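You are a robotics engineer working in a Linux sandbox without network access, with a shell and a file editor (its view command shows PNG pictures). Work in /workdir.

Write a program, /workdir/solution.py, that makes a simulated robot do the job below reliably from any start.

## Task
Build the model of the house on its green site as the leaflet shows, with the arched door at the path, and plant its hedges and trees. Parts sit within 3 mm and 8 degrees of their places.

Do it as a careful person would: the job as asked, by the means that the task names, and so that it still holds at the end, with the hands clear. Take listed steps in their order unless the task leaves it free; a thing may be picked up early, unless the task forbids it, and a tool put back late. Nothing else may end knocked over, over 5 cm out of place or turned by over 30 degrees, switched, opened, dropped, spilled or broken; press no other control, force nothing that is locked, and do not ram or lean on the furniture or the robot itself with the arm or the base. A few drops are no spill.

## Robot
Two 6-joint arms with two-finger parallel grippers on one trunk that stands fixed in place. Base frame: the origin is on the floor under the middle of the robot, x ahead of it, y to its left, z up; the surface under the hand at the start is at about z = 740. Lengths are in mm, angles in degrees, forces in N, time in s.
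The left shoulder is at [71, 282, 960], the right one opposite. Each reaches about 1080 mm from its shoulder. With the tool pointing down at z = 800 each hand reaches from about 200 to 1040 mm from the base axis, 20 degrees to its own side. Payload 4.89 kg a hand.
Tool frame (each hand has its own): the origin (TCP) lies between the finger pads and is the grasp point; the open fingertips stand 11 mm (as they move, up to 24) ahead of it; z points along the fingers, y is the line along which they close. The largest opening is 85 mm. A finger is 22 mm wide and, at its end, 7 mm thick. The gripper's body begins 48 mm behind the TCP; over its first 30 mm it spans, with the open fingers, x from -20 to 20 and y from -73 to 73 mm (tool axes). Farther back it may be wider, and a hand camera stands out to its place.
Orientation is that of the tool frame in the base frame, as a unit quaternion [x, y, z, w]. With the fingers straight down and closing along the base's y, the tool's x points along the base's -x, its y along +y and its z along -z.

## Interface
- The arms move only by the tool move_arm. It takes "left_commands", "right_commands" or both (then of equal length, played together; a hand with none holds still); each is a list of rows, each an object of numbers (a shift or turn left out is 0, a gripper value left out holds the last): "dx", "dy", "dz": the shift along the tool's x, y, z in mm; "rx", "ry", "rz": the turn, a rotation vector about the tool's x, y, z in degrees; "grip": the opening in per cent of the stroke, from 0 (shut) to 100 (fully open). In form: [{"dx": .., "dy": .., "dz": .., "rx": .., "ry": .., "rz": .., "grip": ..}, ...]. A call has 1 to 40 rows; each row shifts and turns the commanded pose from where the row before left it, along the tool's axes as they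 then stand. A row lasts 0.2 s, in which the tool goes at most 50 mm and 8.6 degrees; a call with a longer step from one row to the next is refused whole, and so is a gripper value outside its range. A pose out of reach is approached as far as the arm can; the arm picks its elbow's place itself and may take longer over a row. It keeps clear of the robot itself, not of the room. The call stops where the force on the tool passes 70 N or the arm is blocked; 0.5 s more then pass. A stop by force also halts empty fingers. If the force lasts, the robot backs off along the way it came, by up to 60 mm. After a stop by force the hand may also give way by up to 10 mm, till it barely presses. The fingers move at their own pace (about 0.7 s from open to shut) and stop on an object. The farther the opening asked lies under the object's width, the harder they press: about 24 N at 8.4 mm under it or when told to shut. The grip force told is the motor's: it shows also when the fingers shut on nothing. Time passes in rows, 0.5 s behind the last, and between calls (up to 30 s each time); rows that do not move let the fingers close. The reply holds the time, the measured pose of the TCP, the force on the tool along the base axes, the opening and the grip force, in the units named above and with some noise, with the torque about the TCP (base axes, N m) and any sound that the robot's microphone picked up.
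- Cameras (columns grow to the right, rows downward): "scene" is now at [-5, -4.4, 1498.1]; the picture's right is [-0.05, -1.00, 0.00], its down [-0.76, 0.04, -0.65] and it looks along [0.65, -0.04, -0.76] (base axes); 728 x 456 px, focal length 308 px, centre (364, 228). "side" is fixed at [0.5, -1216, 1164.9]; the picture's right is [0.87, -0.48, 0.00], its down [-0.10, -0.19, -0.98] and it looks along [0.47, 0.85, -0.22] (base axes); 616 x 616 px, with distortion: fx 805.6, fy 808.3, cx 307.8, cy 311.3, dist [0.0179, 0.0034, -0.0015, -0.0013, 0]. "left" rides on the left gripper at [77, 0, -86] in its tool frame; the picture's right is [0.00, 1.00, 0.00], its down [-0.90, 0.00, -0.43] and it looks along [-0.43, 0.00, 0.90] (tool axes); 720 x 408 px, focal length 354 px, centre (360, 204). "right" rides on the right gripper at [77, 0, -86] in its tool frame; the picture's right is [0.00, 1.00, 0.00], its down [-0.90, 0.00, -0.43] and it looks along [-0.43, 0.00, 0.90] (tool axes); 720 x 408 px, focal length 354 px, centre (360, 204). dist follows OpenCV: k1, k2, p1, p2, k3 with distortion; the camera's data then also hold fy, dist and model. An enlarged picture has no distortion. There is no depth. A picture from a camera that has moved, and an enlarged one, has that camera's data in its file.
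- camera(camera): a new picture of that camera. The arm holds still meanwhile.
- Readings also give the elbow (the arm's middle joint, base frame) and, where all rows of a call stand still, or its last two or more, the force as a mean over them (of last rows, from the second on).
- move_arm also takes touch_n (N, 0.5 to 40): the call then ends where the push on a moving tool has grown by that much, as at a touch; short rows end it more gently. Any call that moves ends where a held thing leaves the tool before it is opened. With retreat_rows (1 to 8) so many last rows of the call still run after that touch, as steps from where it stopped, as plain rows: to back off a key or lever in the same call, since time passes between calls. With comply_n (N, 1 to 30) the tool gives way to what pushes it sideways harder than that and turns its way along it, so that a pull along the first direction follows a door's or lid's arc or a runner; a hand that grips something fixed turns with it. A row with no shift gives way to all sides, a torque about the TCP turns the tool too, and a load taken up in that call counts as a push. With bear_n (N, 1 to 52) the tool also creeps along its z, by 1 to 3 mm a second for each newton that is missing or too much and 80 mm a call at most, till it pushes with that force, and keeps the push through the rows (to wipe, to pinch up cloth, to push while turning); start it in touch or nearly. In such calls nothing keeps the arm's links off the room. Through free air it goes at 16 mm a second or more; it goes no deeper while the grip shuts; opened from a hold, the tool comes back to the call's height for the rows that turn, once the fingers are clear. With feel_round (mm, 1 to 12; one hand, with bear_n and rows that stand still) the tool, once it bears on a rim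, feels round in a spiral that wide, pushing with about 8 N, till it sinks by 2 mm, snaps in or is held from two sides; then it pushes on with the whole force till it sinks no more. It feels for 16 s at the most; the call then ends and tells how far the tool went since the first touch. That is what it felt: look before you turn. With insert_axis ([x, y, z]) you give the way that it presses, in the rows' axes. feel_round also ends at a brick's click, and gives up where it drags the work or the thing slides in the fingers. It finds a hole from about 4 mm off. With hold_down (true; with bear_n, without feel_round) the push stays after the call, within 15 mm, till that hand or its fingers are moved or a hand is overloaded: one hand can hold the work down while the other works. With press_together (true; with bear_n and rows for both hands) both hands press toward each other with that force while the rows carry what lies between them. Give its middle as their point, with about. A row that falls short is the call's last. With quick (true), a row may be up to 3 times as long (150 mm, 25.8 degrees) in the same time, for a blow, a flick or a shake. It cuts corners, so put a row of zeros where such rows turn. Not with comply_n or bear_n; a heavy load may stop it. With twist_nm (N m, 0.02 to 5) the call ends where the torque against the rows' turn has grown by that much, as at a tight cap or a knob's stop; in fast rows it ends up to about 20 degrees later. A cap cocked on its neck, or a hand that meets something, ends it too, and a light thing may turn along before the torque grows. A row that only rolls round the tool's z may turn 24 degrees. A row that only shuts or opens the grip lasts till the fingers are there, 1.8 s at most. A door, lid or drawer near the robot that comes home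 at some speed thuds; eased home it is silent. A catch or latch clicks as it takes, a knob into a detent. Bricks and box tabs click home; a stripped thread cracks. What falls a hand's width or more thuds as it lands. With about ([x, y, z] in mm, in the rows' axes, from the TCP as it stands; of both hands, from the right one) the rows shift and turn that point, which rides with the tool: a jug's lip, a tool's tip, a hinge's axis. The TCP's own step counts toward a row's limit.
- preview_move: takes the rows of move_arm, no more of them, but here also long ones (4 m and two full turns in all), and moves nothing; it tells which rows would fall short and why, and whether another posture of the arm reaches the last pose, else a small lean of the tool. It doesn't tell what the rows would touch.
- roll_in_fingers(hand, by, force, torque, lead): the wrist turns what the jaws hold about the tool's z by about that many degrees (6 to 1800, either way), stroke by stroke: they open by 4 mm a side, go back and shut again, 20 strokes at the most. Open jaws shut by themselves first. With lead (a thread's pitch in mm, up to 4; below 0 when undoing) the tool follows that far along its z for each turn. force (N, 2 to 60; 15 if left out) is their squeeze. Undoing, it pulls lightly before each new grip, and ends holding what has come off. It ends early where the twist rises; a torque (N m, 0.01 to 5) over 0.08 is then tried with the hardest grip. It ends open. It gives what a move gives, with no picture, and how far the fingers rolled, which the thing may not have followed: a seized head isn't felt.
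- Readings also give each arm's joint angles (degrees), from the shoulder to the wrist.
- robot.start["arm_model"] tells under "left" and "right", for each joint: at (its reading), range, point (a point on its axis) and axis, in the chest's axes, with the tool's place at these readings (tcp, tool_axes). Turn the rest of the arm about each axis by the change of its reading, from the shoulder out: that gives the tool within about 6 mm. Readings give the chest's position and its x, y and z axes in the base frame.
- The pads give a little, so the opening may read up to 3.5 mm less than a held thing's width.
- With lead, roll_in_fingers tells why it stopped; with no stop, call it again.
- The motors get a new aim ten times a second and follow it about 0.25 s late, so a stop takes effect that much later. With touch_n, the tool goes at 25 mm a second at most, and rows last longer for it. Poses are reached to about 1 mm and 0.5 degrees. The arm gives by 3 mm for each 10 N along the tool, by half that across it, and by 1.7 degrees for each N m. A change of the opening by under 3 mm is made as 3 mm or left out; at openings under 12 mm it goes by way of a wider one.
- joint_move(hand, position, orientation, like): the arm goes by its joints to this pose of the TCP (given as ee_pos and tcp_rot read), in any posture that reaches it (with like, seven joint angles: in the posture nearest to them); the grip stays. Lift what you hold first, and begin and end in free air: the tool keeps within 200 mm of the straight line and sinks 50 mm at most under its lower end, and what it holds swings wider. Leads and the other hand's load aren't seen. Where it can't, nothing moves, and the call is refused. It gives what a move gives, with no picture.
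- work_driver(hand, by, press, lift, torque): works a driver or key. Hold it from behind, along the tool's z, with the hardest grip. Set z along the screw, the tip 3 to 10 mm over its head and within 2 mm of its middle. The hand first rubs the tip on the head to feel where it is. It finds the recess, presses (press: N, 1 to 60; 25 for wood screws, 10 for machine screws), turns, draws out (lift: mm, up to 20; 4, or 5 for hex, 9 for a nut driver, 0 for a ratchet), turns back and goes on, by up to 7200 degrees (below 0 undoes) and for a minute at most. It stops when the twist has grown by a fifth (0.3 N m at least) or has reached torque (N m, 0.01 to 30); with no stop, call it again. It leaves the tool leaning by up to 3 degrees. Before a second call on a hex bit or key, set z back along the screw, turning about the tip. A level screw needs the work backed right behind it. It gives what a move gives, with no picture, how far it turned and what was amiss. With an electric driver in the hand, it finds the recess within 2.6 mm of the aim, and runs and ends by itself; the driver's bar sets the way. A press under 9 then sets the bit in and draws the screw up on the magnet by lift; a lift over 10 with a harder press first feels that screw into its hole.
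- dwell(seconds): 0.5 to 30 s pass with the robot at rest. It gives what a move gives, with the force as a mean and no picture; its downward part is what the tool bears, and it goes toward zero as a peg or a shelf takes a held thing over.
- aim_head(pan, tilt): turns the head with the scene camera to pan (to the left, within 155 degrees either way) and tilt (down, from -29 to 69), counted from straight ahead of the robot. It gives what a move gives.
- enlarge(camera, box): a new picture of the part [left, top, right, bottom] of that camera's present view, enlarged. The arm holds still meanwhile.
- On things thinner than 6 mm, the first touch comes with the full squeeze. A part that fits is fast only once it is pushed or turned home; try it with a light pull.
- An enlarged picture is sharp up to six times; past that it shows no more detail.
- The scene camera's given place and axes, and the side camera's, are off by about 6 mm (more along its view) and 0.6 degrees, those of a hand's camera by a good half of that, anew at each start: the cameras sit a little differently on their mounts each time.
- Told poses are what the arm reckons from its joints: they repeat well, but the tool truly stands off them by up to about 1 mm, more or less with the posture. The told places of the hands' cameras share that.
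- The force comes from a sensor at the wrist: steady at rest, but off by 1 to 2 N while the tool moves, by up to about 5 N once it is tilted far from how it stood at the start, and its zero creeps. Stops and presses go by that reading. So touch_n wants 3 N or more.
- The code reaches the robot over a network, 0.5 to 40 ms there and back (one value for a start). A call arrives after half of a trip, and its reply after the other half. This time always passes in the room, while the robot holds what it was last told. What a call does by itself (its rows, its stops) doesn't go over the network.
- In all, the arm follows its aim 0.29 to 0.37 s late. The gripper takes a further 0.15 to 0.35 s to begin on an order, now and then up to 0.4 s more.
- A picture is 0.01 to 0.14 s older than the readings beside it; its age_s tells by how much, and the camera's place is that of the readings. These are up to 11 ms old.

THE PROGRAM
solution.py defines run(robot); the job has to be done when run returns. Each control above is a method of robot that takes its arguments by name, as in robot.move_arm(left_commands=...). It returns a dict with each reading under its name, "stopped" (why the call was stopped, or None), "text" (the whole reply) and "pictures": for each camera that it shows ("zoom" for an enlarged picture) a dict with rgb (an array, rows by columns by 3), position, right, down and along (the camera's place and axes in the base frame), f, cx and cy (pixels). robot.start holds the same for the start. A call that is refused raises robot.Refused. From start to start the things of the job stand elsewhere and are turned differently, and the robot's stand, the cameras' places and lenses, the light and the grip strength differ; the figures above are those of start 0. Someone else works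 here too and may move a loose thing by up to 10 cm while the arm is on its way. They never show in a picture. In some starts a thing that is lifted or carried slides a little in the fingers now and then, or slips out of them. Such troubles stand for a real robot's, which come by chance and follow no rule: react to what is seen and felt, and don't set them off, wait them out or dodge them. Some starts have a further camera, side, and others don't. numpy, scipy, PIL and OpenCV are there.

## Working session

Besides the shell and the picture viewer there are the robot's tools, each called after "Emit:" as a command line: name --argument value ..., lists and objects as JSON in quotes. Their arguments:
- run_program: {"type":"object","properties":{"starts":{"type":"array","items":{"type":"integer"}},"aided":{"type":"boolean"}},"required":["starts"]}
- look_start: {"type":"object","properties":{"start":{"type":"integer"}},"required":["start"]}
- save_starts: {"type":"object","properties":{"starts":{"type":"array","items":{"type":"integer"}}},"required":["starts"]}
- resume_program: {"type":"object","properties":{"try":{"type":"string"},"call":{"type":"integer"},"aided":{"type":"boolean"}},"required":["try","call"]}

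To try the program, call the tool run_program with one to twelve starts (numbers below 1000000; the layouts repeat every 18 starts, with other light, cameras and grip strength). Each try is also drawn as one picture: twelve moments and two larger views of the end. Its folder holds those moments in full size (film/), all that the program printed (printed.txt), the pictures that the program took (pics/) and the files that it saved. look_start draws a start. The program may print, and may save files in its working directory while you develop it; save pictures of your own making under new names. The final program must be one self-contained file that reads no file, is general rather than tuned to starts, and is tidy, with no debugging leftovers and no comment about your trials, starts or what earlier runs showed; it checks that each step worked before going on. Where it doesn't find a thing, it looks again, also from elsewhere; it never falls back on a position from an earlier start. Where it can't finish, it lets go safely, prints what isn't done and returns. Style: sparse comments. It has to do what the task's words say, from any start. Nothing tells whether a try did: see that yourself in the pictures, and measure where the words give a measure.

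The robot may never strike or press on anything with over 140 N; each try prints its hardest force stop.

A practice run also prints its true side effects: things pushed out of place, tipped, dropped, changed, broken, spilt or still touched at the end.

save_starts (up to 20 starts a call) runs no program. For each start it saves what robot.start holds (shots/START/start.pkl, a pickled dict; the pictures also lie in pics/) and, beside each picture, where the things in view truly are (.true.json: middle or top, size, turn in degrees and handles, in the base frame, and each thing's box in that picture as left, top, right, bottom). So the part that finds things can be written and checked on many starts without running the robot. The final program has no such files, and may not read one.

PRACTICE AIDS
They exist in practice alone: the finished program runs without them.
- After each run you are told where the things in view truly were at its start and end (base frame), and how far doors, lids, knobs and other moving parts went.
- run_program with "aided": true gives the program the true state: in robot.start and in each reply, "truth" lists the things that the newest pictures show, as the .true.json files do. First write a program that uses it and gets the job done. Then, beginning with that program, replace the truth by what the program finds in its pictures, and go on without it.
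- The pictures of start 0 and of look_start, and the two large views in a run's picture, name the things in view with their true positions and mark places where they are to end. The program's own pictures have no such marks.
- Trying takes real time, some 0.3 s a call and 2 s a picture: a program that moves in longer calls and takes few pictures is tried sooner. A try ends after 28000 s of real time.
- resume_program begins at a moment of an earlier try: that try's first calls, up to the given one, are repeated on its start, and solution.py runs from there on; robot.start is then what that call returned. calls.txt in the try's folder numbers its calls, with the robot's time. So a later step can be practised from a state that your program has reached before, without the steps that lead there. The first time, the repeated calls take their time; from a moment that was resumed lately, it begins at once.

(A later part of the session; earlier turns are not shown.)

```bash
cd /workdir && cat src/g_build.py
```

```text
# ---------------------------------------------------------------- building

class Builder(Bench):
    def __init__(self, robot):
        super().__init__(robot)
        self.placed = {}  # leaflet step: part
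        self.tried = []  # the arms and holds that were used in vain on the present step

    def done(self, number):
        return self.placed.get(number) in self.parts

    def support(self, kind):
        return next((self.placed[n] for n, step in enumerate(LEAFLET) if step[0] is kind and n in self.placed), self.site)

    def place(self, number, ideal=False):
        """Where the part of a step goes: on its support as that stands, or as that should stand."""
        kind, under, (x, y, z, yaw) = LEAFLET[number]
        base = self.support(under).T
        if under and ideal:
            base = self.place([step[0] for step in LEAFLET].index(under), True)
        return base @ shift(x, y, z - kind.depth) @ turn(Z, yaw)

    def slots(self, kind):
        numbers = [n for n, step in enumerate(LEAFLET) if step[0] is kind and all(self.done(m) for m in range(min(n, 14)))]
        return super().slots(kind) + [self.place(n) for n in numbers]

    def covered(self, part):
        built = self.placed.values()
        over = [other for other in self.parts if other is not part and (other in built or other.kind in (CANOPY, ROOF))]
        return part in built and clearance(part.shape, shift(0, 0, 14) @ part.T, over, 0) < -1.5

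    def blind(self, arm, part, hold, width, T):
        """How many of the three cameras would not see the foot of the part, held with the tool at T."""
        body = Body(part.shape, T @ inv(hold))
        covers, foot = self.things(part) + [Body(gripper(width, 3.0), T)], apply(body.T, [Z * 8])
        eyes = [self.head.view.eye, apply(self.other(arm).home, CAMERA[:3, 3])]
        own = hidden(foot, apply(T, CAMERA[:3, 3]), covers + [body], 9)[0]
        return int(own) + sum(int(hidden(foot, eye, covers)[0]) for eye in eyes)

    def source(self, part, T):
        def stale(arm, hold, width, T):
            return 2 * sum(arm is other and max(gap(hold, old)) < 20 for other, old in self.tried) ** 2
        return Spot(part.kind, T, self.things(part), (10, 16, 24), stale)

    def target(self, part, goal):
        def unseen(arm, hold, width, T):
            return 2 * max(0, self.blind(arm, part, hold, width, shift(0, 0, 35) @ T) - 1) ** 2
        return Spot(part.kind, goal, self.things(part), (8,), unseen)

    def pass_on(self, giver, hold, width, part, offers, spare=5.5):
        points = [self.at(x, y, z) for z in range(30, 230, 20) for x in (-120, -40, -180) for y in (230, -250, 0, 330, -350)]
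        return relay(giver, hold, width, offers, part.kind, np.array(points), self.things(part), spare)

    def plan(self, part, goal):
        """How to take the part up: in a grip that suits the goal or else one from which the other hand can take it."""
        start, end = self.source(part, part.T), self.target(part, goal)
        if plan := direct_plan(self.arms, start, end):
            return plan
        offers = {arm: end.plans(self.other(arm), -X) for arm in self.arms}
        plans = [plan for arm in self.arms for plan in start.plans(arm, 3 * arm.aim[:3, 0])]
        plans.sort(key=lambda plan: plan.cost + min([offer.cost for offer in offers[plan.arm]] + [100]))
        relayed = (plan for plan in plans if self.pass_on(plan.arm, plan.grip.T, plan.grip.width, part, offers[plan.arm]))
        return next(itertools.chain(relayed, plans), None)

    def touch_for(self, part, move):
        """An arm and its tool pose, with the shut fingers on top of the part, from which it can follow a move."""
        bodies, shut = self.things(part), gripper(0)
        arms = sorted(self.arms, key=lambda arm: strain(arm, part.T))
        for offset in sorted(corners(range(-30, 31, 6), range(-30, 31, 6), (0,)), key=np.linalg.norm):
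            points = part.middle + offset + np.arange(60, -20, -0.5)[:, None] * Z
            under = hidden(points, points[0] + Z * 1e5, [part], 0)
            for yaw in range(0, 360, 30) if under.any() else ():
                T = backed(shift(points[under.argmax()]) @ turn(Z, yaw) @ DOWN, tip(0))
                poses = [shift(move * s + Z * z) @ T for s in (0, 0.33, 0.67, 1) for z in (0, 30)]
                if all(clearance(shut, P, bodies, 2) >= 2 for P in poses):
                    if arm := next((arm for arm in arms if all(arm.reaches(P, bodies) for P in poses[::7])), None):
                        return arm, T

    def way_out(self, part):
        """The best level move that takes a hemmed-in part to where it can be gripped."""
        bodies, raised, options = self.things(part), shift(0, 0, 3) @ part.T, []
        least = clearance(part.shape, raised, bodies, 1) - 0.6
        for yaw in range(0, 360, 30):
            way = apply(turn(Z, yaw), X)
            for far in range(6, 127, 6):
                if clearance(part.shape, shift(way * far) @ raised, bodies, 1) < least or not self.on_table(part.middle + way[None] * (far + 100)):
                    break
                if far in (18, 30, 48, 78, 126):
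                    T = shift(way * far) @ part.T
                    costs = [plan.cost for arm in self.arms for plan in self.source(part, T).plans(arm, 0 * X, 1)]
                    options.append((min(costs + [120 - far / 2]) + far / 3 + 30 * topples(part.shape, T, bodies), way * far))
        return [move for _, move in sorted(options, key=lambda option: option[0])]

    def pull_free(self, part):
        """Draws a part that cannot be gripped where it lies to a better place, under the shut fingertips."""
        for move in self.way_out(part)[:6]:
            if found := self.touch_for(part, move):
                arm, T = found
                self.park(self.other(arm))
                arm.grip(0)
                self.travel(arm, backed(T, 25))
                if arm.feel(backed(T, -6), 4, 3):
                    arm.send([arm.aim] * 3 + line(arm.aim, shift(move) @ arm.aim, 3) + [shift(move) @ arm.aim] * 2, bear_n=7)
                    arm.aim, part.T = arm.pose, shift(move) @ part.T
                arm.send(line(arm.aim, backed(arm.aim, 30), 5))
                break
        self.lose(part)
        raise Trouble('there is no room to grip it')

    def approach(self, plan):
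        arm, above = plan.arm, backed(plan.stance.T)
        wide = 85 if clearance(gripper(85), above, self.things(), 6) >= 6 else plan.stance.opening
        if abs(arm.width - wide) > 3:
            arm.grip(wide)
        self.travel(arm, above)

    def grasp(self, plan, part):
        plan.arm.grip(plan.stance.opening)
        self.travel(plan.arm, backed(plan.stance.T))
        self.close_in(plan, part)

    def close_in(self, plan, part):
        """Goes straight to the grip and shuts the fingers; close to the ground, they feel for that first."""
        arm, (_, T, opening) = plan.arm, plan.stance
        ground = [self.site, self.tray, self.table]
        sink = next((d for d in np.arange(0, 3.6, 0.25) if clearance(gripper(opening), backed(T, -d), ground, 0.1) < 0.1), None)
        if sink is not None:
            touched = arm.feel(backed(T, -sink - 3), 5, 3)
            T, short = (backed(arm.pose, sink), (inv(T) @ arm.pose)[2, 3] < sink - 3.5) if touched else (T, False)
        else:
            touched = arm.feel(T, 6)
            T, short = (backed(arm.pose, 1), gap(arm.pose, T)[0] > 4) if touched else (T, False)
        if not short:
            arm.send(line(arm.aim, T, 4), 1)
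            arm.grip(0)
        if short or not -5 < arm.width - plan.grip.width < 2.5:
            arm.grip(opening)
            arm.send(line(arm.aim, backed(plan.stance.T), 8), 1)
            raise Trouble('the fingers met something' if short else 'the grip missed')
        arm.load, arm.hold, part.T = part, plan.grip.T, arm.pose @ inv(plan.grip.T)

    def stand_up(self, part):
        """Takes the top edge of a leaning wall between the open fingers, pushes it upright and grips it; gives the arm."""
        if not part.kind.foot or part.T[2, 2] < 0.7:
            return None
        top, bodies, width = part.shape.bounds[1] * Z, self.things(part), part.kind.foot[1]
        upright = placed(align(part.T[:3, 2], Z) @ part.T, part.T[:3, 3])
        arms, opening = sorted(self.arms, key=lambda arm: strain(arm, part.T)), width + 16
        for deep, arm, yaw in itertools.product((9, 6, 4, 3), arms, (0, 180)):
            hold = backed(shift(top - 16 * Z) @ turn(Z, yaw) @ DOWN, tip(width))
            T = upright @ hold
            start = backed(placed(T, apply(part.T, top) - deep * Z), tip(opening))
            end = placed(T, np.r_[T[:2, 3], start[2, 3]])
            if all(clearance(gripper(opening), P, bodies, 1) >= 1 and arm.reaches(P, bodies) for P in (start, *line(start, end, 10), T)):
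                self.park(self.other(arm))
                arm.grip(opening)
                self.travel(arm, backed(start, 30))
                if arm.feel(start, 4, 3) or arm.feel(end, 10, 3):
                    raise Trouble('the fingers met something')
                self.close_in(Plan(0, arm, Grip(hold, width, 0, None), Stance(0, T, opening)), part)
                return arm

    def take(self, part, goal):
        """Grips the part, once a look from close by bears out where it lies; gives the arm."""
        arm = None
        for _ in range(6):
            if not (plan := self.plan(part, goal)):
                return self.stand_up(part) or self.pull_free(part)
            if plan.arm is arm and not moved and max(gap(arm.aim, backed(plan.stance.T))) < 20:
                self.tried.append((arm, plan.grip.T))
                self.grasp(plan, part)
                return arm
            arm, before = plan.arm, part.T
            self.park(self.other(arm))
            self.approach(plan)
            self.inspect(part, arm)
            moved = max(part.kind.miss(before, part.T)) > 20
        raise Trouble('it does not keep still')

    def pick(self, part, goal):
        arm = self.take(part, goal)
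        arm.send(line(arm.aim, shift(0, 0, 35) @ arm.aim, 5), 1)
        return arm

    def hand_over(self, giver, goal):
        """Lets the other hand take the part in a grip that suits the goal."""
        part, taker, width = giver.load, self.other(giver), round(giver.width)
        offers = self.target(part, goal).plans(taker, -X)
        for _ in range(3):
            plan = self.pass_on(giver, giver.hold, width, part, offers) or self.pass_on(giver, giver.hold, width, part, offers, 3.5)
            if not plan:
                raise Trouble('it sits badly in the fingers')
            shown = plan.stance.T @ inv(plan.grip.T)
            self.travel(giver, shown @ giver.hold)
            self.check_load(giver, self.site)
            if max(gap(part.T, shown)) < 5:
                break
        self.approach(plan._replace(stance=plan.stance._replace(T=part.T @ plan.grip.T)))
        self.check_load(giver, self.site)
        self.grasp(plan._replace(stance=plan.stance._replace(T=part.T @ plan.grip.T)), part)
        self.release(giver, min(85, width + 12))
        self.park(giver)
        return taker

    def put_down(self, arm):
        """Lays the held part on a free spot and lets go."""
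        part, bodies, width = arm.load, self.things(arm.load), round(arm.width)
        turns = [align(part.T[:3, :3] @ rest, -Z) @ placed(part.T, (0, 0, 0)) for rest in part.kind.rests]
        turns = [R for R in turns if tilt(R @ arm.hold) < 50] + [placed(part.T, (0, 0, 0))]
        points = [self.at(x, y, BOARD) for x in range(-190, 60, 30) for y in range(-360, 420, 30)]
        for R, point in itertools.product(turns, sorted(points, key=lambda p: np.linalg.norm(p - part.middle))):
            hull = apply(R, part.shape.hull)
            T = placed(R, point - np.r_[hull[:, :2].mean(0), hull[:, 2].min() - 2])
            if clearance(part.shape, T, [body for body in bodies if body is not self.tray], 12) >= 12 and clearance(part.shape, T, bodies, 1) >= 1:
                if room(T @ arm.hold, width, min(85, width + 16), bodies) > 1 and arm.reaches(backed(T @ arm.hold), bodies):
                    self.travel(arm, shift(0, 0, 30) @ T @ arm.hold)
                    break
        arm.feel(shift(0, 0, self.at(0, 0, TABLE)[2] - arm.aim[2, 3]) @ arm.aim, 4, 3)
        self.release(arm, min(85, width + 16))
        self.lose(part)

    def headroom(self, part, goal, support):
        """How high over its place the part is clear of everything."""
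        bodies = [body for body in self.things(part) if body is not support]
        tight = [z for z in range(120) if clearance(part.shape, shift(0, 0, z) @ goal, bodies, 2.5) < 2.5]
        return max(tight + [part.kind.depth])

    def ease_in(self, arm, goal, headroom):
        """Sets a square foot in corner first, so that the rim of its socket lines it up."""
        kind, bodies = arm.load.kind, self.things(arm.load)
        length, width = kind.foot
        between_walls = headroom > 30
        pitch = 2 if between_walls else np.degrees(np.arcsin(8 / length))
        roll = np.degrees(np.arctan(1.3 / width))
        if between_walls:
            stages = [(-4, -0.3, -2.2, pitch, roll), (1.6, -0.3, -2.2, pitch, roll), (2.2, -0.3, 1.3, pitch, roll),
                      (3.5, 0, 0.9, pitch, 0), (5.5, 0, 0.25, 0, 0)]
        else:
            stages = [(-4, -3, -2.2, pitch, roll), (1.6, -3, -2.2, pitch, roll), (2.2, -3, 1.3, pitch, roll),
                      (4.8, -3, 0.9, pitch, 0), (4.8, 1.3, 0.25, pitch, 0), (5.5, 0.9, 0.25, 0, 0)]

        def merit(choice):
            poses = [goal @ corner_first(kind, *choice, *stage) for stage in stages]
            hand = min(clearance(gripper(round(arm.width) + 2), T @ arm.hold, bodies, 4) for T in poses[1:5])
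            outward = (apply(goal, Y * choice[1]) - goal[:3, 3]) @ unit(goal[:3, 3] - self.site.T[:3, 3])
            return 10 * all(arm.reaches(T @ arm.hold) for T in poses) + hand + outward + choice[0] * arm.hold[0, 3] / 50
        end, side = max(itertools.product((-1, 1), repeat=2), key=merit)
        poses = [corner_first(kind, end, side, *stage) for stage in stages]
        if between_walls:
            top = headroom - 2 - kind.depth
            entry = [(-5, -2.5, 4), (3, -2.5, 4), (3, 1.5, 4), (9, 1.3, 0), (16, 0, 0)]
            poses[:0] = [shift(0, 0, top) @ corner_first(kind, end, side, deep, along, 0, lean, 0) for deep, along, lean in entry]
        for pose in poses:
            T = goal @ pose @ arm.hold
            if not arm.send(line(arm.aim, T, 4, 1.5) + [T], touch_n=14):
                return False
        return True

    def drop_in(self, arm, goal):
        """Lowers a chamfered foot into its hole, trying round about where it stands on the rim."""
        depth = arm.load.kind.depth
        ring = [r * np.array([np.cos(t), np.sin(t), 0]) for r, n in ((0, 1), (1.7, 4)) for t in np.arange(n) * 2 * np.pi / n]
        for offset in ring:
            T = shift(offset) @ goal @ arm.hold
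            over = shift(0, 0, depth + 3) @ T
            if offset.any():
                arm.send(line(arm.aim, shift(0, 0, 4) @ arm.aim, 4))
            if arm.send(line(arm.aim, over, 5, 2) + [over] * 2, touch_n=10):
                arm.feel(shift(0, 0, 1) @ T, 7, 2)
            if arm.pose[2, 3] - T[2, 3] < depth - 3:
                return True
        return False

    def hover(self, arm, place, support):
        """Holds the part, freshly measured, over its place; gives the arm that has it by then, and its stance there."""
        part, facing_way, shown = arm.load, -X, False
        for _ in range(8):
            stance = self.target(part, place()).stance(arm, arm.hold, round(arm.width), 45, facing_way)
            if not stance:
                arm, facing_way, shown = self.hand_over(arm, place()), -X, False
                continue
            over = shift(0, 0, self.headroom(part, place(), support) + LEEWAY) @ stance.T
            if not shown and not part.kind.order:
                raised = (shift(0, 0, z) @ over for z in range(0, 130, 25))
                T = min(raised, key=lambda T: max(1, self.blind(arm, part, arm.hold, round(arm.width), T)) + 3 * (not arm.reaches(T)))
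            else:
                T = over
            self.travel(arm, T)
            before, facing_way, shown = part.T, 10 * arm.aim[:3, 0], True
            self.check_load(arm, support)
            if max(gap(T, over)) < 1 and max(part.kind.miss(part.T, before)) < 5:
                return arm, stance
        raise Trouble('it does not keep still in the fingers')

    def deliver(self, arm, place, support, ideal):
        """Sets the held part in at a place and lets go once it is seen to be home."""
        part, kind = arm.load, arm.load.kind
        for _ in range(4):
            arm, stance = self.hover(arm, place, support)
            headroom = self.headroom(part, place(), support)
            goal, final = (kind.nearest(T, part.T) for T in (place(), ideal))
            if self.ease_in(arm, goal, headroom) if kind.foot else self.drop_in(arm, goal):
                arm.feel(shift(0, 0, -1.5) @ placed(final, np.r_[final[:2, 3], goal[2, 3]]) @ arm.hold, 8, 1.5)
                self.measure_load(arm, support, [goal], 0.8)
                foot = part.shape.hull[part.shape.hull[:, 2] == 0]
                if apply(inv(place()) @ part.T, foot)[:, 2].max() < 2.2:
                    arm.send([shift(0, 0, 1.5) @ arm.aim], 1)  # takes the push off, lest the opening fingers drag the part
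                    self.release(arm, stance.opening)
                    return arm
            arm.send(line(arm.aim, shift(0, 0, headroom + LEEWAY) @ arm.aim, 5))
        raise Trouble('it does not go in')

    def release(self, arm, opening):
        arm.grip(opening)
        arm.load = None
        arm.send(line(arm.aim, backed(arm.aim), 8), 1)

    def askew(self, number, views):
        """By how many degrees a wall leans in its groove."""
        part = self.placed[number]
        place = part.kind.nearest(self.place(number), part.T)
        poses = [place @ turn(X, lean) for lean in (0, -6, 6)]
        self.measure(part, poses, place, (1, 0.5, 0.5, 4, 1, 1), self.support(LEAFLET[number][1]), views)
        return abs(angle(part.T[:3, 1], Z) - 90)

    def straighten(self, number):
        part = self.placed[number]
        plan = direct_plan(self.arms, self.source(part, part.T), self.target(part, self.place(number)))
        if not plan:
            raise Trouble('a leaning wall is out of reach')
        self.approach(plan)
        self.grasp(plan, part)
        upright = part.kind.nearest(self.place(number), part.T) @ plan.arm.hold
        plan.arm.send(line(plan.arm.aim, upright, 2, 1.5), 2, touch_n=14)
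        self.release(plan.arm, plan.grip.width + 8)

    def true_up(self, number, cover):
        """Stands up the walls under a floor or roof that were pushed aslant as their neighbours went in."""
        walls = [n for n, step in enumerate(LEAFLET[:number]) if step[0].foot and step[1] is LEAFLET[number][1]]
        for tolerance in (3.5, 3.5, 4.5, 5.5):
            for arm in self.arms:
                self.park(arm)
            views = self.views_of(self.place(number)[:3, 3] - 25 * Z, 320)
            lean, worst = max((self.askew(n, views), n) for n in walls)
            if lean < tolerance:
                return
            if self.covered(self.placed[worst]):
                self.put_down(self.pick(cover, self.place(number)))
                break
            self.straighten(worst)
        raise Trouble('a wall under it leans')

    def loose_parts(self, kind):
        return [part for part in self.parts if part.kind is kind and part not in self.placed.values()]

    def find(self, kind):
        """Makes sure that a loose part of the kind is known, looking ever more widely."""
        if not self.loose_parts(kind):
            self.survey(True)
        for x, y in itertools.product((-150, 60), (0, 240, -240, 480, -480)):
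            if not self.loose_parts(kind):
                self.hunt(kind, self.at(x, y, 0))
        if not self.loose_parts(kind):
            raise Unseen('it is not to be seen')

    def seated(self, number, part, arm=None):
        """Measures a part that stands about at its place; tells whether it sits right."""
        kind, under, _ = LEAFLET[number]
        views, poses = self.views_of(part.middle, 300, arm), [kind.nearest(self.place(number), part.T), part.T]
        if self.measure(part, poses, part.T, (1.5, 1.5, 1, 2, 2, 2), self.support(under), views).edges < SURE - 0.05:
            self.lose(part)
            raise Trouble('it is not seen at its place')
        far, turned = kind.miss(part.T, self.place(number, True))
        return far < 2.5 and turned < 6

    def carry_out(self, number):
        kind, under, _ = LEAFLET[number]
        support, ideal = self.support(under), self.place(number, True)
        self.find(kind)
        part = min(self.loose_parts(kind), key=lambda part: np.linalg.norm(part.middle - ideal[:3, 3]))
        if max(kind.miss(part.T, ideal)) > 8 or not self.seated(number, part):
            if kind in (CANOPY, ROOF):
                self.true_up(number, part)
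            arm = self.deliver(self.pick(part, ideal), lambda: self.place(number), support, ideal)
            if not self.seated(number, part, arm):
                raise Trouble('it does not sit right')
        part.T = kind.nearest(part.T, ideal)
        self.placed[number], self.tried = part, []

    def free(self, arm):
        """Lays down what the hand holds and lifts it clear."""
        if arm.load:
            self.put_down(arm)
        if gap(arm.aim, arm.home)[0] > 5 and arm.aim[2, 3] < self.at(0, 0, 160)[2]:
            arm.feel(shift(0, 0, 50) @ arm.aim, 20, 5)

    def recover(self):
        """Frees the hands and finds out where things are now."""
        for arm in self.arms:
            self.free(arm)
        self.follow_up()
        self.survey(False)
        self.follow_up()

    def follow_up(self):
        """Looks for each lost part near where it was last known to be."""
        while self.lost:
            part = self.lost.pop()
            if self.missing(part.kind):
                self.hunt(part.kind, part.middle)
            if self.missing(part.kind):
                self.mistakes.append(part)

    def assemble(self):
        tries, upset = Counter(), False
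        while todo := [number for number in range(len(LEAFLET)) if not self.done(number)]:
            try:
                if upset:
                    self.recover()
                    upset = False
                    continue
                self.carry_out(todo[0])
                if len(todo) == 1:
                    self.recover()
            except Trouble as trouble:
                print(f'{LEAFLET[todo[0]][0].name}: {trouble}')
                if isinstance(trouble, Dropped):
                    self.lose(trouble.part)
                tries[todo[0]], upset = tries[todo[0]] + trouble.weight, True
                if tries[todo[0]] > 8:
                    raise


def run(robot):
    builder = Builder(robot)
    try:
        builder.calibrate()
        builder.survey(True)
        builder.assemble()
    except (Trouble, robot.Refused) as trouble:
        print('Stopped:', trouble)
        for arm in builder.arms:
            with suppress(Trouble, robot.Refused):
                builder.free(arm)
                builder.park(arm)
    left = [step[0].name for number, step in enumerate(LEAFLET) if not builder.done(number)]
    print('Not in place: ' + ', '.join(left) if left else 'The house is built and planted.')
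```

```bash
cd /workdir && cat src/f_bench.py
```

```text
# ---------------------------------------------------------------- the bench: what is where

TABLE_HEIGHT = 740
SURE = 0.7
LEEWAY = 25  # under a carried part, which may slide in the fingers


class Bench:
    """The robot's picture of the table, and its ways to bring that up to date."""

    def __init__(self, robot):
        self.robot = robot
        self.arms = [Arm(robot, 'left'), Arm(robot, 'right')]
        self.head = Eye(robot)
        self.eyes = {arm: Eye(robot, arm) for arm in self.arms}
        self.site = Part(SITE, np.eye(4))
        self.tray = Body(tray_shape(), parent=self.site)
        self.table = Body(Shape().solid(corners((-450, 550), (-900, 900), (TABLE - 30, TABLE))), parent=self.site)
        self.easel = Part(EASEL, np.eye(4))
        self.parts, self.lost, self.mistakes = [], [], []

    def at(self, *point):
        return apply(self.site.T, point)

    def things(self, but=None):
        return [body for body in (self.site, self.tray, self.table, self.easel, *self.parts) if body is not but]

    def covers(self):
        return [body for arm in self.arms for body in arm.bodies(3.0)]

    def other(self, arm):
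        return self.arms[arm is self.arms[0]]

    def travel(self, arm, goal):
        """Takes the hand and its load to a pose, no higher than it must to pass over everything."""
        shapes = [(gripper(round(arm.width)), np.eye(4))]
        if arm.load:
            shapes += [(arm.load.shape, inv(arm.hold))]
        bodies, start = self.things(arm.load) + self.other(arm).bodies()[-2:], arm.aim
        need = min(LEEWAY if arm.load else 16, 3 + gap(start, goal)[0] / 3 + gap(start, goal)[1])

        def least(poses, limit):
            return min(clearance(shape, T @ offset, bodies, limit) for T in poses for shape, offset in shapes)

        def legs(route):
            """The poses of each leg of a route from the start, if the arm can follow it."""
            out, joints = [], arm.joints
            with suppress(Trouble):
                for A, B in zip([start] + route, route):
                    poses, joints = arm.way(A, joints, B, 20)
                    out.append([A] + poses)
                return out

        def climbs(T, top, ways):
            """Ways up from T, first straight and then aside, that bring the hand no closer to things than need be."""
            rise = max(0, top - T[2, 3])
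            for straight, aside in ways:
                low, high = shift(0, 0, min(rise, straight)) @ T, shift(aside + rise * Z) @ T
                stages = (T, low, least([T], 5) - 1), (low, high, least([low], need + 1) - 1)
                if all(least(line(A, B, 15), limit) >= limit for A, B, limit in stages) and legs([high]):
                    yield [low, high]

        upward = [(330, 0 * X)]
        aslant = [(straight, apply(turn(Z, yaw), 110 * X)) for straight in (60, 0) for yaw in range(0, 360, 45)]
        for ways, top in itertools.product((upward, upward + aslant), min(start[2, 3], goal[2, 3]) + np.arange(0, 330, 15)):
            ups, downs = ([way for way in climbs(T, top, ways) if least(way[1:], need) >= need] for T in (start, goal))
            for up, down in itertools.product(ups[:5], downs[:5]):
                route = up + down[::-1] + [goal]
                if (poses := legs(route)) and least(poses[2], need) >= need:
                    return arm.go(*route, step=35 if arm.load else 45)
        raise Trouble('there is no free way')

    def park(self, arm):
        """Takes a hand to the side, from where its camera watches the site."""
        if gap(arm.aim, arm.home)[0] > 5:
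            self.travel(arm, arm.home)
        if arm.width < 80 and not arm.load:
            arm.grip(85)

    def register(self, views):
        """Lines the pictures up with the site."""
        for view, (scale, reaches) in itertools.product(views, ((1.0, (4, 2.5)), (2.6, (2.5,)))):
            small = view.near(view.ground(view.size / 2, self.at(0, 0, 0)[2]), scale)
            fit([(small, self.site), (small, self.tray)], {view.slack: view.play}, self.things(), reaches)
        return views

    def views_of(self, point, width, arm=None, own=True):
        """Close pictures of a point from the head, from the parked hand and from the working hand."""
        covers, views = self.covers(), []
        for eye in [self.head] + [self.eyes[a] for a in self.arms if a is not arm]:
            if eye.view.inside(eye.view.project(point), 10):
                views.append(eye.closeup(point, width, covers))
        if arm and own:
            views.append(self.eyes[arm].whole(covers))
        return self.register(views)

    def find_site(self):
        """Narrows the head's view down to the site, and gives the last close picture."""
        pan, tilt_down = self.robot.start['head pan, tilt']
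        floor, deviations = TABLE_HEIGHT + BOARD - TABLE, (20, 20, 3, 0.5, 0.5, 5)

        def likely(view):
            poses = search(view, SITE, [-Z], floor, (), lambda points: np.hypot(*points.T[:2]) < 1200, 6)
            return [site for _, site in settled(SITE, poses, [view], (), deviations)[:2]]

        for aside in (0, 25, -25):
            if aside:
                self.robot.aim_head(pan=pan + aside, tilt=tilt_down)
            whole = self.head.whole(self.covers())
            for hint in [site.middle for site in likely(whole)] + [whole.ground(whole.size / 2, floor)]:
                for site in likely(self.head.closeup(hint, 900, whole.covers)):
                    near = self.head.closeup(site.middle, 560, whole.covers)
                    match, site = settled(SITE, [site.T, site.T @ SITE.twins[0]], [near], (), deviations)[0]
                    if match.quality > SURE:
                        self.site.T = placed(turn(Z, heading(site.T[:3, 0])), site.T[:3, 3])
                        return near
        raise Trouble('the site is not to be seen')

    def find_easel(self):
        view = self.head.closeup(self.at(170, 0, 80), 900, self.covers())
        poses = search(view, EASEL, [-Z], self.at(0, 0, TABLE)[2], (), lambda p: apply(inv(self.site.T), p)[:, 0] > 90, 5)
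        guess = self.site.T @ shift(100, 0, TABLE)
        poses += [slide(view, Body(EASEL.shape, guess @ turn(Z, a)), 120) for a in range(-15, 16, 5)]
        match, easel = settled(EASEL, poses, [view], [self.site], (30, 30, 1, 0.5, 0.5, 8))[0]
        self.easel.T = easel.T if match.edges > 0.6 else guess

    def sight(self, view):
        """Moves a picture's camera freely till the site fits; tells what share of its edges do."""
        told, tried = view.slack.anchor, []
        view.slack.T, view.slack.anchor = told, None
        for T in (told, self.site.T @ inv(slide(view, self.site, 35)) @ told):
            view.slack.T = T
            for scale, reaches in ((0.5, (6, 4, 2.5)), (2.6, (4, 2.5))):
                result = fit([(view.near(self.site.middle, scale), self.site)], {view.slack: (10, 10, 15, 2, 2, 2)}, (), reaches)
            tried.append((result.share(), view.slack.T))
        (share, view.slack.T), view.slack.anchor = max(tried, key=lambda pair: pair[0]), told
        return share

    def calibrate(self):
        """Finds the site, and how each camera truly sits, from views of the site from many sides."""
        for arm in self.arms:
            arm.go(shift(0, 0, max(0, arm.home[2, 3] - arm.aim[2, 3])) @ arm.aim, arm.home)
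        views = [self.find_site()]
        self.find_easel()
        for arm in self.arms:
            for yaw, pitch in ((-90, 32), (-20, 48), (-20, 12), (60, 25)):
                poses = (looking_at(self.site.middle, 310, (s * yaw - 50 + 50 * s) * arm.outward, pitch) for s in np.linspace(1, 0, 11))
                pose = next((T for T in poses if arm.reaches(T) and clearance(gripper(85), T, self.things(), 20) >= 20), None)
                if pose is not None:
                    self.travel(arm, pose)
                    views.append(self.eyes[arm].whole(self.covers()))
            arm.home = looking_at(self.at(-20, 0, 40), 620, -72 * arm.outward, 58)
            self.park(arm)
            self.other(arm).beside = [Body(gripper(85), arm.home)]
        for _ in range(2):
            shares = [self.sight(view) for view in views]
            good = [view for view, share in zip(views, shares) if share > 0.85 * max(shares)]
            free = {self.site: (20, 20, 20, 0.02, 0.02, 3), **{view.slack: view.play / 2 for view in good}}
            free.update({view.mount: (4, 4, 6, 0.5, 0.5, 0.5) for view in good})
            fit([(view, self.site) for view in good], free, (), (2.5, 2.5))
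        for eye in (self.head, *self.eyes.values()):
            tones = []
            for view in (view for view in good if view.mount is eye.mount):
                uv, paints = view.skin(self.site)
                tones.append(view.sample(view.tones, uv[paints == 'white']))
            if not tones:
                raise Trouble('a camera does not show the site')
            eye.mount.white = np.median(np.vstack(tones), 0)[:2]
        pairs = [(view, body) for view in self.overview() for body in (self.site, self.tray)]
        fit(pairs, {self.head.mount: (4, 4, 6, 0.5, 0.5, 0.5)}, self.things(), (5, 3, 2.5))
        for eye in self.eyes.values():
            view = eye.closeup(self.site.middle, 620, self.covers())
            self.sight(view)
            self.register([view])
            eye.parked = inv(view.slack.anchor) @ view.slack.T

    def overview(self):
        return [self.head.closeup(self.at(-115, y, 0), 620, self.covers()) for y in (290, 0, -310)]

    def slots(self, kind):
        """The poses of a kind in the stands and racks."""
        if kind.foot:
            spots = [(x, y, -19, a) for x, y, length in STANDS if length == kind.foot[0] for a in (-90, 90)[:3 - kind.order]]
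        else:
            spots = [(x, y, -18.2, 0) for x, y in (COLUMN_HOLES if kind is COLUMN else RACK_HOLES)] * (not kind.order)
        return [self.site.T @ shift(x, y, z) @ turn(Z, a) for x, y, z, a in spots]

    def doubt(self, part, others):
        """How unlikely a pose is because the part would stick in other things or float, or was seen there in error before."""
        kind = part.kind
        socketed = any(min(kind.miss(part.T, T)[0], gap(part.T, T)[0]) < 5 for T in self.slots(kind))
        parts = [body for body in others if body in self.parts and not (socketed and {kind, body.kind} & {CANOPY, ROOF})]
        free = 0 if socketed else clearance(part.shape, part.T, others, 25)
        known = any(other.kind is kind and max(kind.miss(other.T, part.T)) < 10 for other in self.mistakes)
        return 0.25 * (clearance(part.shape, part.T, parts, 0) < -2.6) + 0.02 * max(0, -free - 2) + 0.015 * max(0, free - 4) + 0.1 * known

    def on_table(self, points):
        x, y, _ = apply(inv(self.site.T), points).T
        behind = apply(inv(self.easel.T), points)
        return (np.abs(x + 60) < 320) & (np.abs(y) < 640) & ((behind[:, 0] < 30) | (np.abs(behind[:, 1]) > 215))

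    def look_for(self, kind, views, searched, region, ways, bar):
        """Takes note of the missing parts of a kind that the pictures show well enough; ways lists sets of directions down."""
        others, floor, cells = self.things(), self.at(0, 0, BOARD)[2], 64 // len(searched)
        poses = [T for T in self.slots(kind) if region(T[None, :3, 3])]
        poses += [leaning(kind, T, views, others) for T in poses if kind.foot]
        for view, downs in itertools.product(searched, ways):
            if downs is kind.any_way:
                found = [lined_up(Body(kind.shape, T), view, views) for T in search(view, kind, downs, floor, others, region, 25, cells)]
                poses += [T for _, T in sorted(found, key=lambda pair: -pair[0])[:8]]
            else:
                poses += search(view, kind, downs, floor, others, region, 2 + cells // 3, cells)
        poses = [kind.nearest(part.T, np.eye(4)) for _, part in settled(kind, poses, views, others, doubt=self.doubt)]
        for match, part in settled(kind, distinct(kind.shape, poses, 5, 8), views, others, doubt=self.doubt):
            if self.missing(kind) and match.quality > bar - 0.1 and self.doubt(part, self.things()) < 0.2:
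                match, part = best_twin(match, part, views, self.things(), self.doubt)
                if match.quality > bar and match.edges > SURE:
                    self.parts.append(part)

    def missing(self, kind):
        return sum(step[0] is kind for step in LEAFLET) - sum(part.kind is kind for part in self.parts)

    def covered(self, part):
        """Whether the part is built in, under others."""
        return False

    def fill_in(self, views):
        """Looks for all the missing parts: first in the stands and sockets, then anywhere on the table."""
        kinds = sorted(dict.fromkeys(step[0] for step in LEAFLET), key=lambda kind: -kind.shape.radius)
        slots = [Part(kind, T) for kind in kinds for T in self.slots(kind)]
        for x in sorted({round(part.T[0, 3]) for part in slots}):
            row = [pair for part in slots if round(part.T[0, 3]) == x and self.missing(part.kind)
                   for pair in settled(part.kind, [part.T], views, self.things(), (0.5, 0.5, 0.3, 1, 1, 0.3))]
            for match, part in sorted(row, key=lambda pair: -pair[0].quality):
                if self.missing(part.kind) and match.quality - self.doubt(part, self.things()) > SURE + 0.06:
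                    self.parts.append(part)
        for usual, kind in itertools.product((True, False), kinds):
            if self.missing(kind):
                self.look_for(kind, views, views, self.on_table, [kind.rests[:2] if usual else kind.rests], SURE + (0.12 if usual else 0.05))

    def survey(self, hands):
        """Looks over the table for the parts that are not known or no longer where they were."""
        for arm in self.arms:
            self.park(arm)
        views = self.overview()
        for arm in self.arms if hands else ():
            for x, y in ((-130, 40), (-90, 320)):
                self.travel(arm, looking_at(self.at(x, y * arm.outward, BOARD), 400, 0, 20))
                views.append(self.eyes[arm].whole(self.covers()))
            self.park(arm)
        self.register(views)
        known = list(self.parts)
        self.fill_in(views)
        for part in [part for part in known if not self.covered(part)]:
            match = settled(part.kind, [part.T], views, self.things(part), (1, 1, 1, 1, 1, 1))[0][0]
            if match.length > 60 and match.quality < SURE - 0.08:
                self.lose(part)
        if any(part not in self.parts for part in known):
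            self.fill_in(views)

    def lose(self, part):
        self.parts.remove(part)
        self.lost.append(part)

    def hunt(self, kind, point):
        """Looks from several sides for a part that may lie any way up near a point."""
        point = np.r_[point[:2], self.at(0, 0, 0)[2]]
        for arm in self.arms:
            self.park(arm)
        views = self.views_of(point, 480)
        arm = min(self.arms, key=lambda arm: strain(arm, shift(point)))
        for choices in ([(0, 8), (0, 20), (0, 35)], [(yaw * arm.outward, 35) for yaw in (-90, 90, -45)]):
            pose = next((T for T in (looking_at(point, 380, *choice) for choice in choices) if arm.reaches(T, self.things())), None)
            if pose is not None:
                self.travel(arm, pose)
                views += self.register([self.eyes[arm].whole(self.covers())])
        self.park(arm)

        def nearby(points):
            return np.linalg.norm((points - point)[:, :2], axis=1) < 190
        self.look_for(kind, views, views[:1] + views[-2:], nearby, [kind.rests], SURE + 0.16)
        if self.missing(kind):
            self.look_for(kind, views, views[:1] + views[-2:], nearby, [kind.rests, kind.any_way], SURE + 0.02)

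    def inspect(self, part, arm):
        """Measures a loose part from close by, and follows it if it has been moved a little."""
        kind, others = part.kind, self.things(part)
        views = self.views_of(part.middle, 330, arm)
        poses = [part.T] + [slide(view, part, within, others) for view in (views[0], views[-1]) for within in (14, 110)]
        for by in (2, 1000):
            pairs = settled(kind, distinct(part.shape, poses, by, 5), views, others, (4, 4, 4, 5, 5, 5), self.doubt)
            poses = [fitted.T for _, fitted in pairs]
        fallen = kind in (LONG_SLATTED, SHORT_SLATTED) and pairs[0][1].T[2, 2] < 0.95
        match, best = pairs[0] if fallen else best_twin(*pairs[0], views, others, self.doubt)
        if match.quality < SURE + (-0.04 if np.linalg.norm(best.middle - part.middle) < 5 else 0.06):
            self.lose(part)
            raise Trouble('it is not where it was')
        if fallen and upside_down(best, views + [self.eyes[arm].closeup(best.middle, 170, self.covers())], others):
            best.T = best.T @ kind.twins[0]
        part.T = kind.nearest(best.T, part.T)

    def measure(self, part, poses, frame, deviations, support, views):
        """Fits a part, and what it is to stand on, to close pictures; the first of the poses is the likeliest."""
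        others, tried = self.things(part), []
        for T in poses:
            body = Body(part.shape, T)
            for scale, reaches in ((1.0, (3,)), (2.6, (4, 2.5))):
                fit([(view.near(body.middle, scale), body) for view in views], {body: stiff(body, frame, deviations)}, others, reaches)
            tried.append((hits(body, views, others) - 0.45, body.T))
        most = max(len(found) for found, _ in tried)
        _, T = max(tried, key=lambda pair: pair[0].sum() / most - min(0.03, apart(part.shape, pair[1], poses[0]) / 150))
        part.T = part.kind.nearest(T, poses[0])
        free = {part: stiff(part, frame, deviations), **{view.slack: view.play for view in views}}
        if support is not self.site:
            free[support] = (1.5, 1.5, 0.7, 0.3, 0.3, 1)
        for reaches in ((4,), (2.5,)):
            pairs = [(view.near(part.middle, 2.6), body) for view in views for body in {part, self.site, support}]
            fit(pairs, free, self.things(), reaches)
        return Match(part, views, others)

    def measure_load(self, arm, support, hoped=(), bar=0.55):
        """Finds out how the part sits in the fingers; tells whether the pictures show that clearly enough."""
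        part = arm.load
        part.T = arm.pose @ inv(arm.hold)
        views = self.views_of(apply(part.T, Z * 15), 300, arm)
        rolls, deviations = ((0,), (3, 0.8, 3, 0.5, 3, 0.5)) if part.kind.order else ((-4, 0, 4), (3, 0.8, 3, 3, 3, 3))
        moved = slipped(views, part, arm.pose, rolls, self.things(part))
        poses = [part.T, *hoped, *moved] + (trunk_ways(moved[0], views, self.things(part)) if part.kind is ROUND_TREE else [])
        clear = self.measure(part, poses, arm.pose, deviations, support, views).edges > bar
        if clear:
            arm.hold = inv(part.T) @ arm.pose
        part.T = arm.pose @ inv(arm.hold)
        return clear

    def check_load(self, arm, support):
        if not self.measure_load(arm, support):
            raise Trouble('it cannot be made out in the hand')
```

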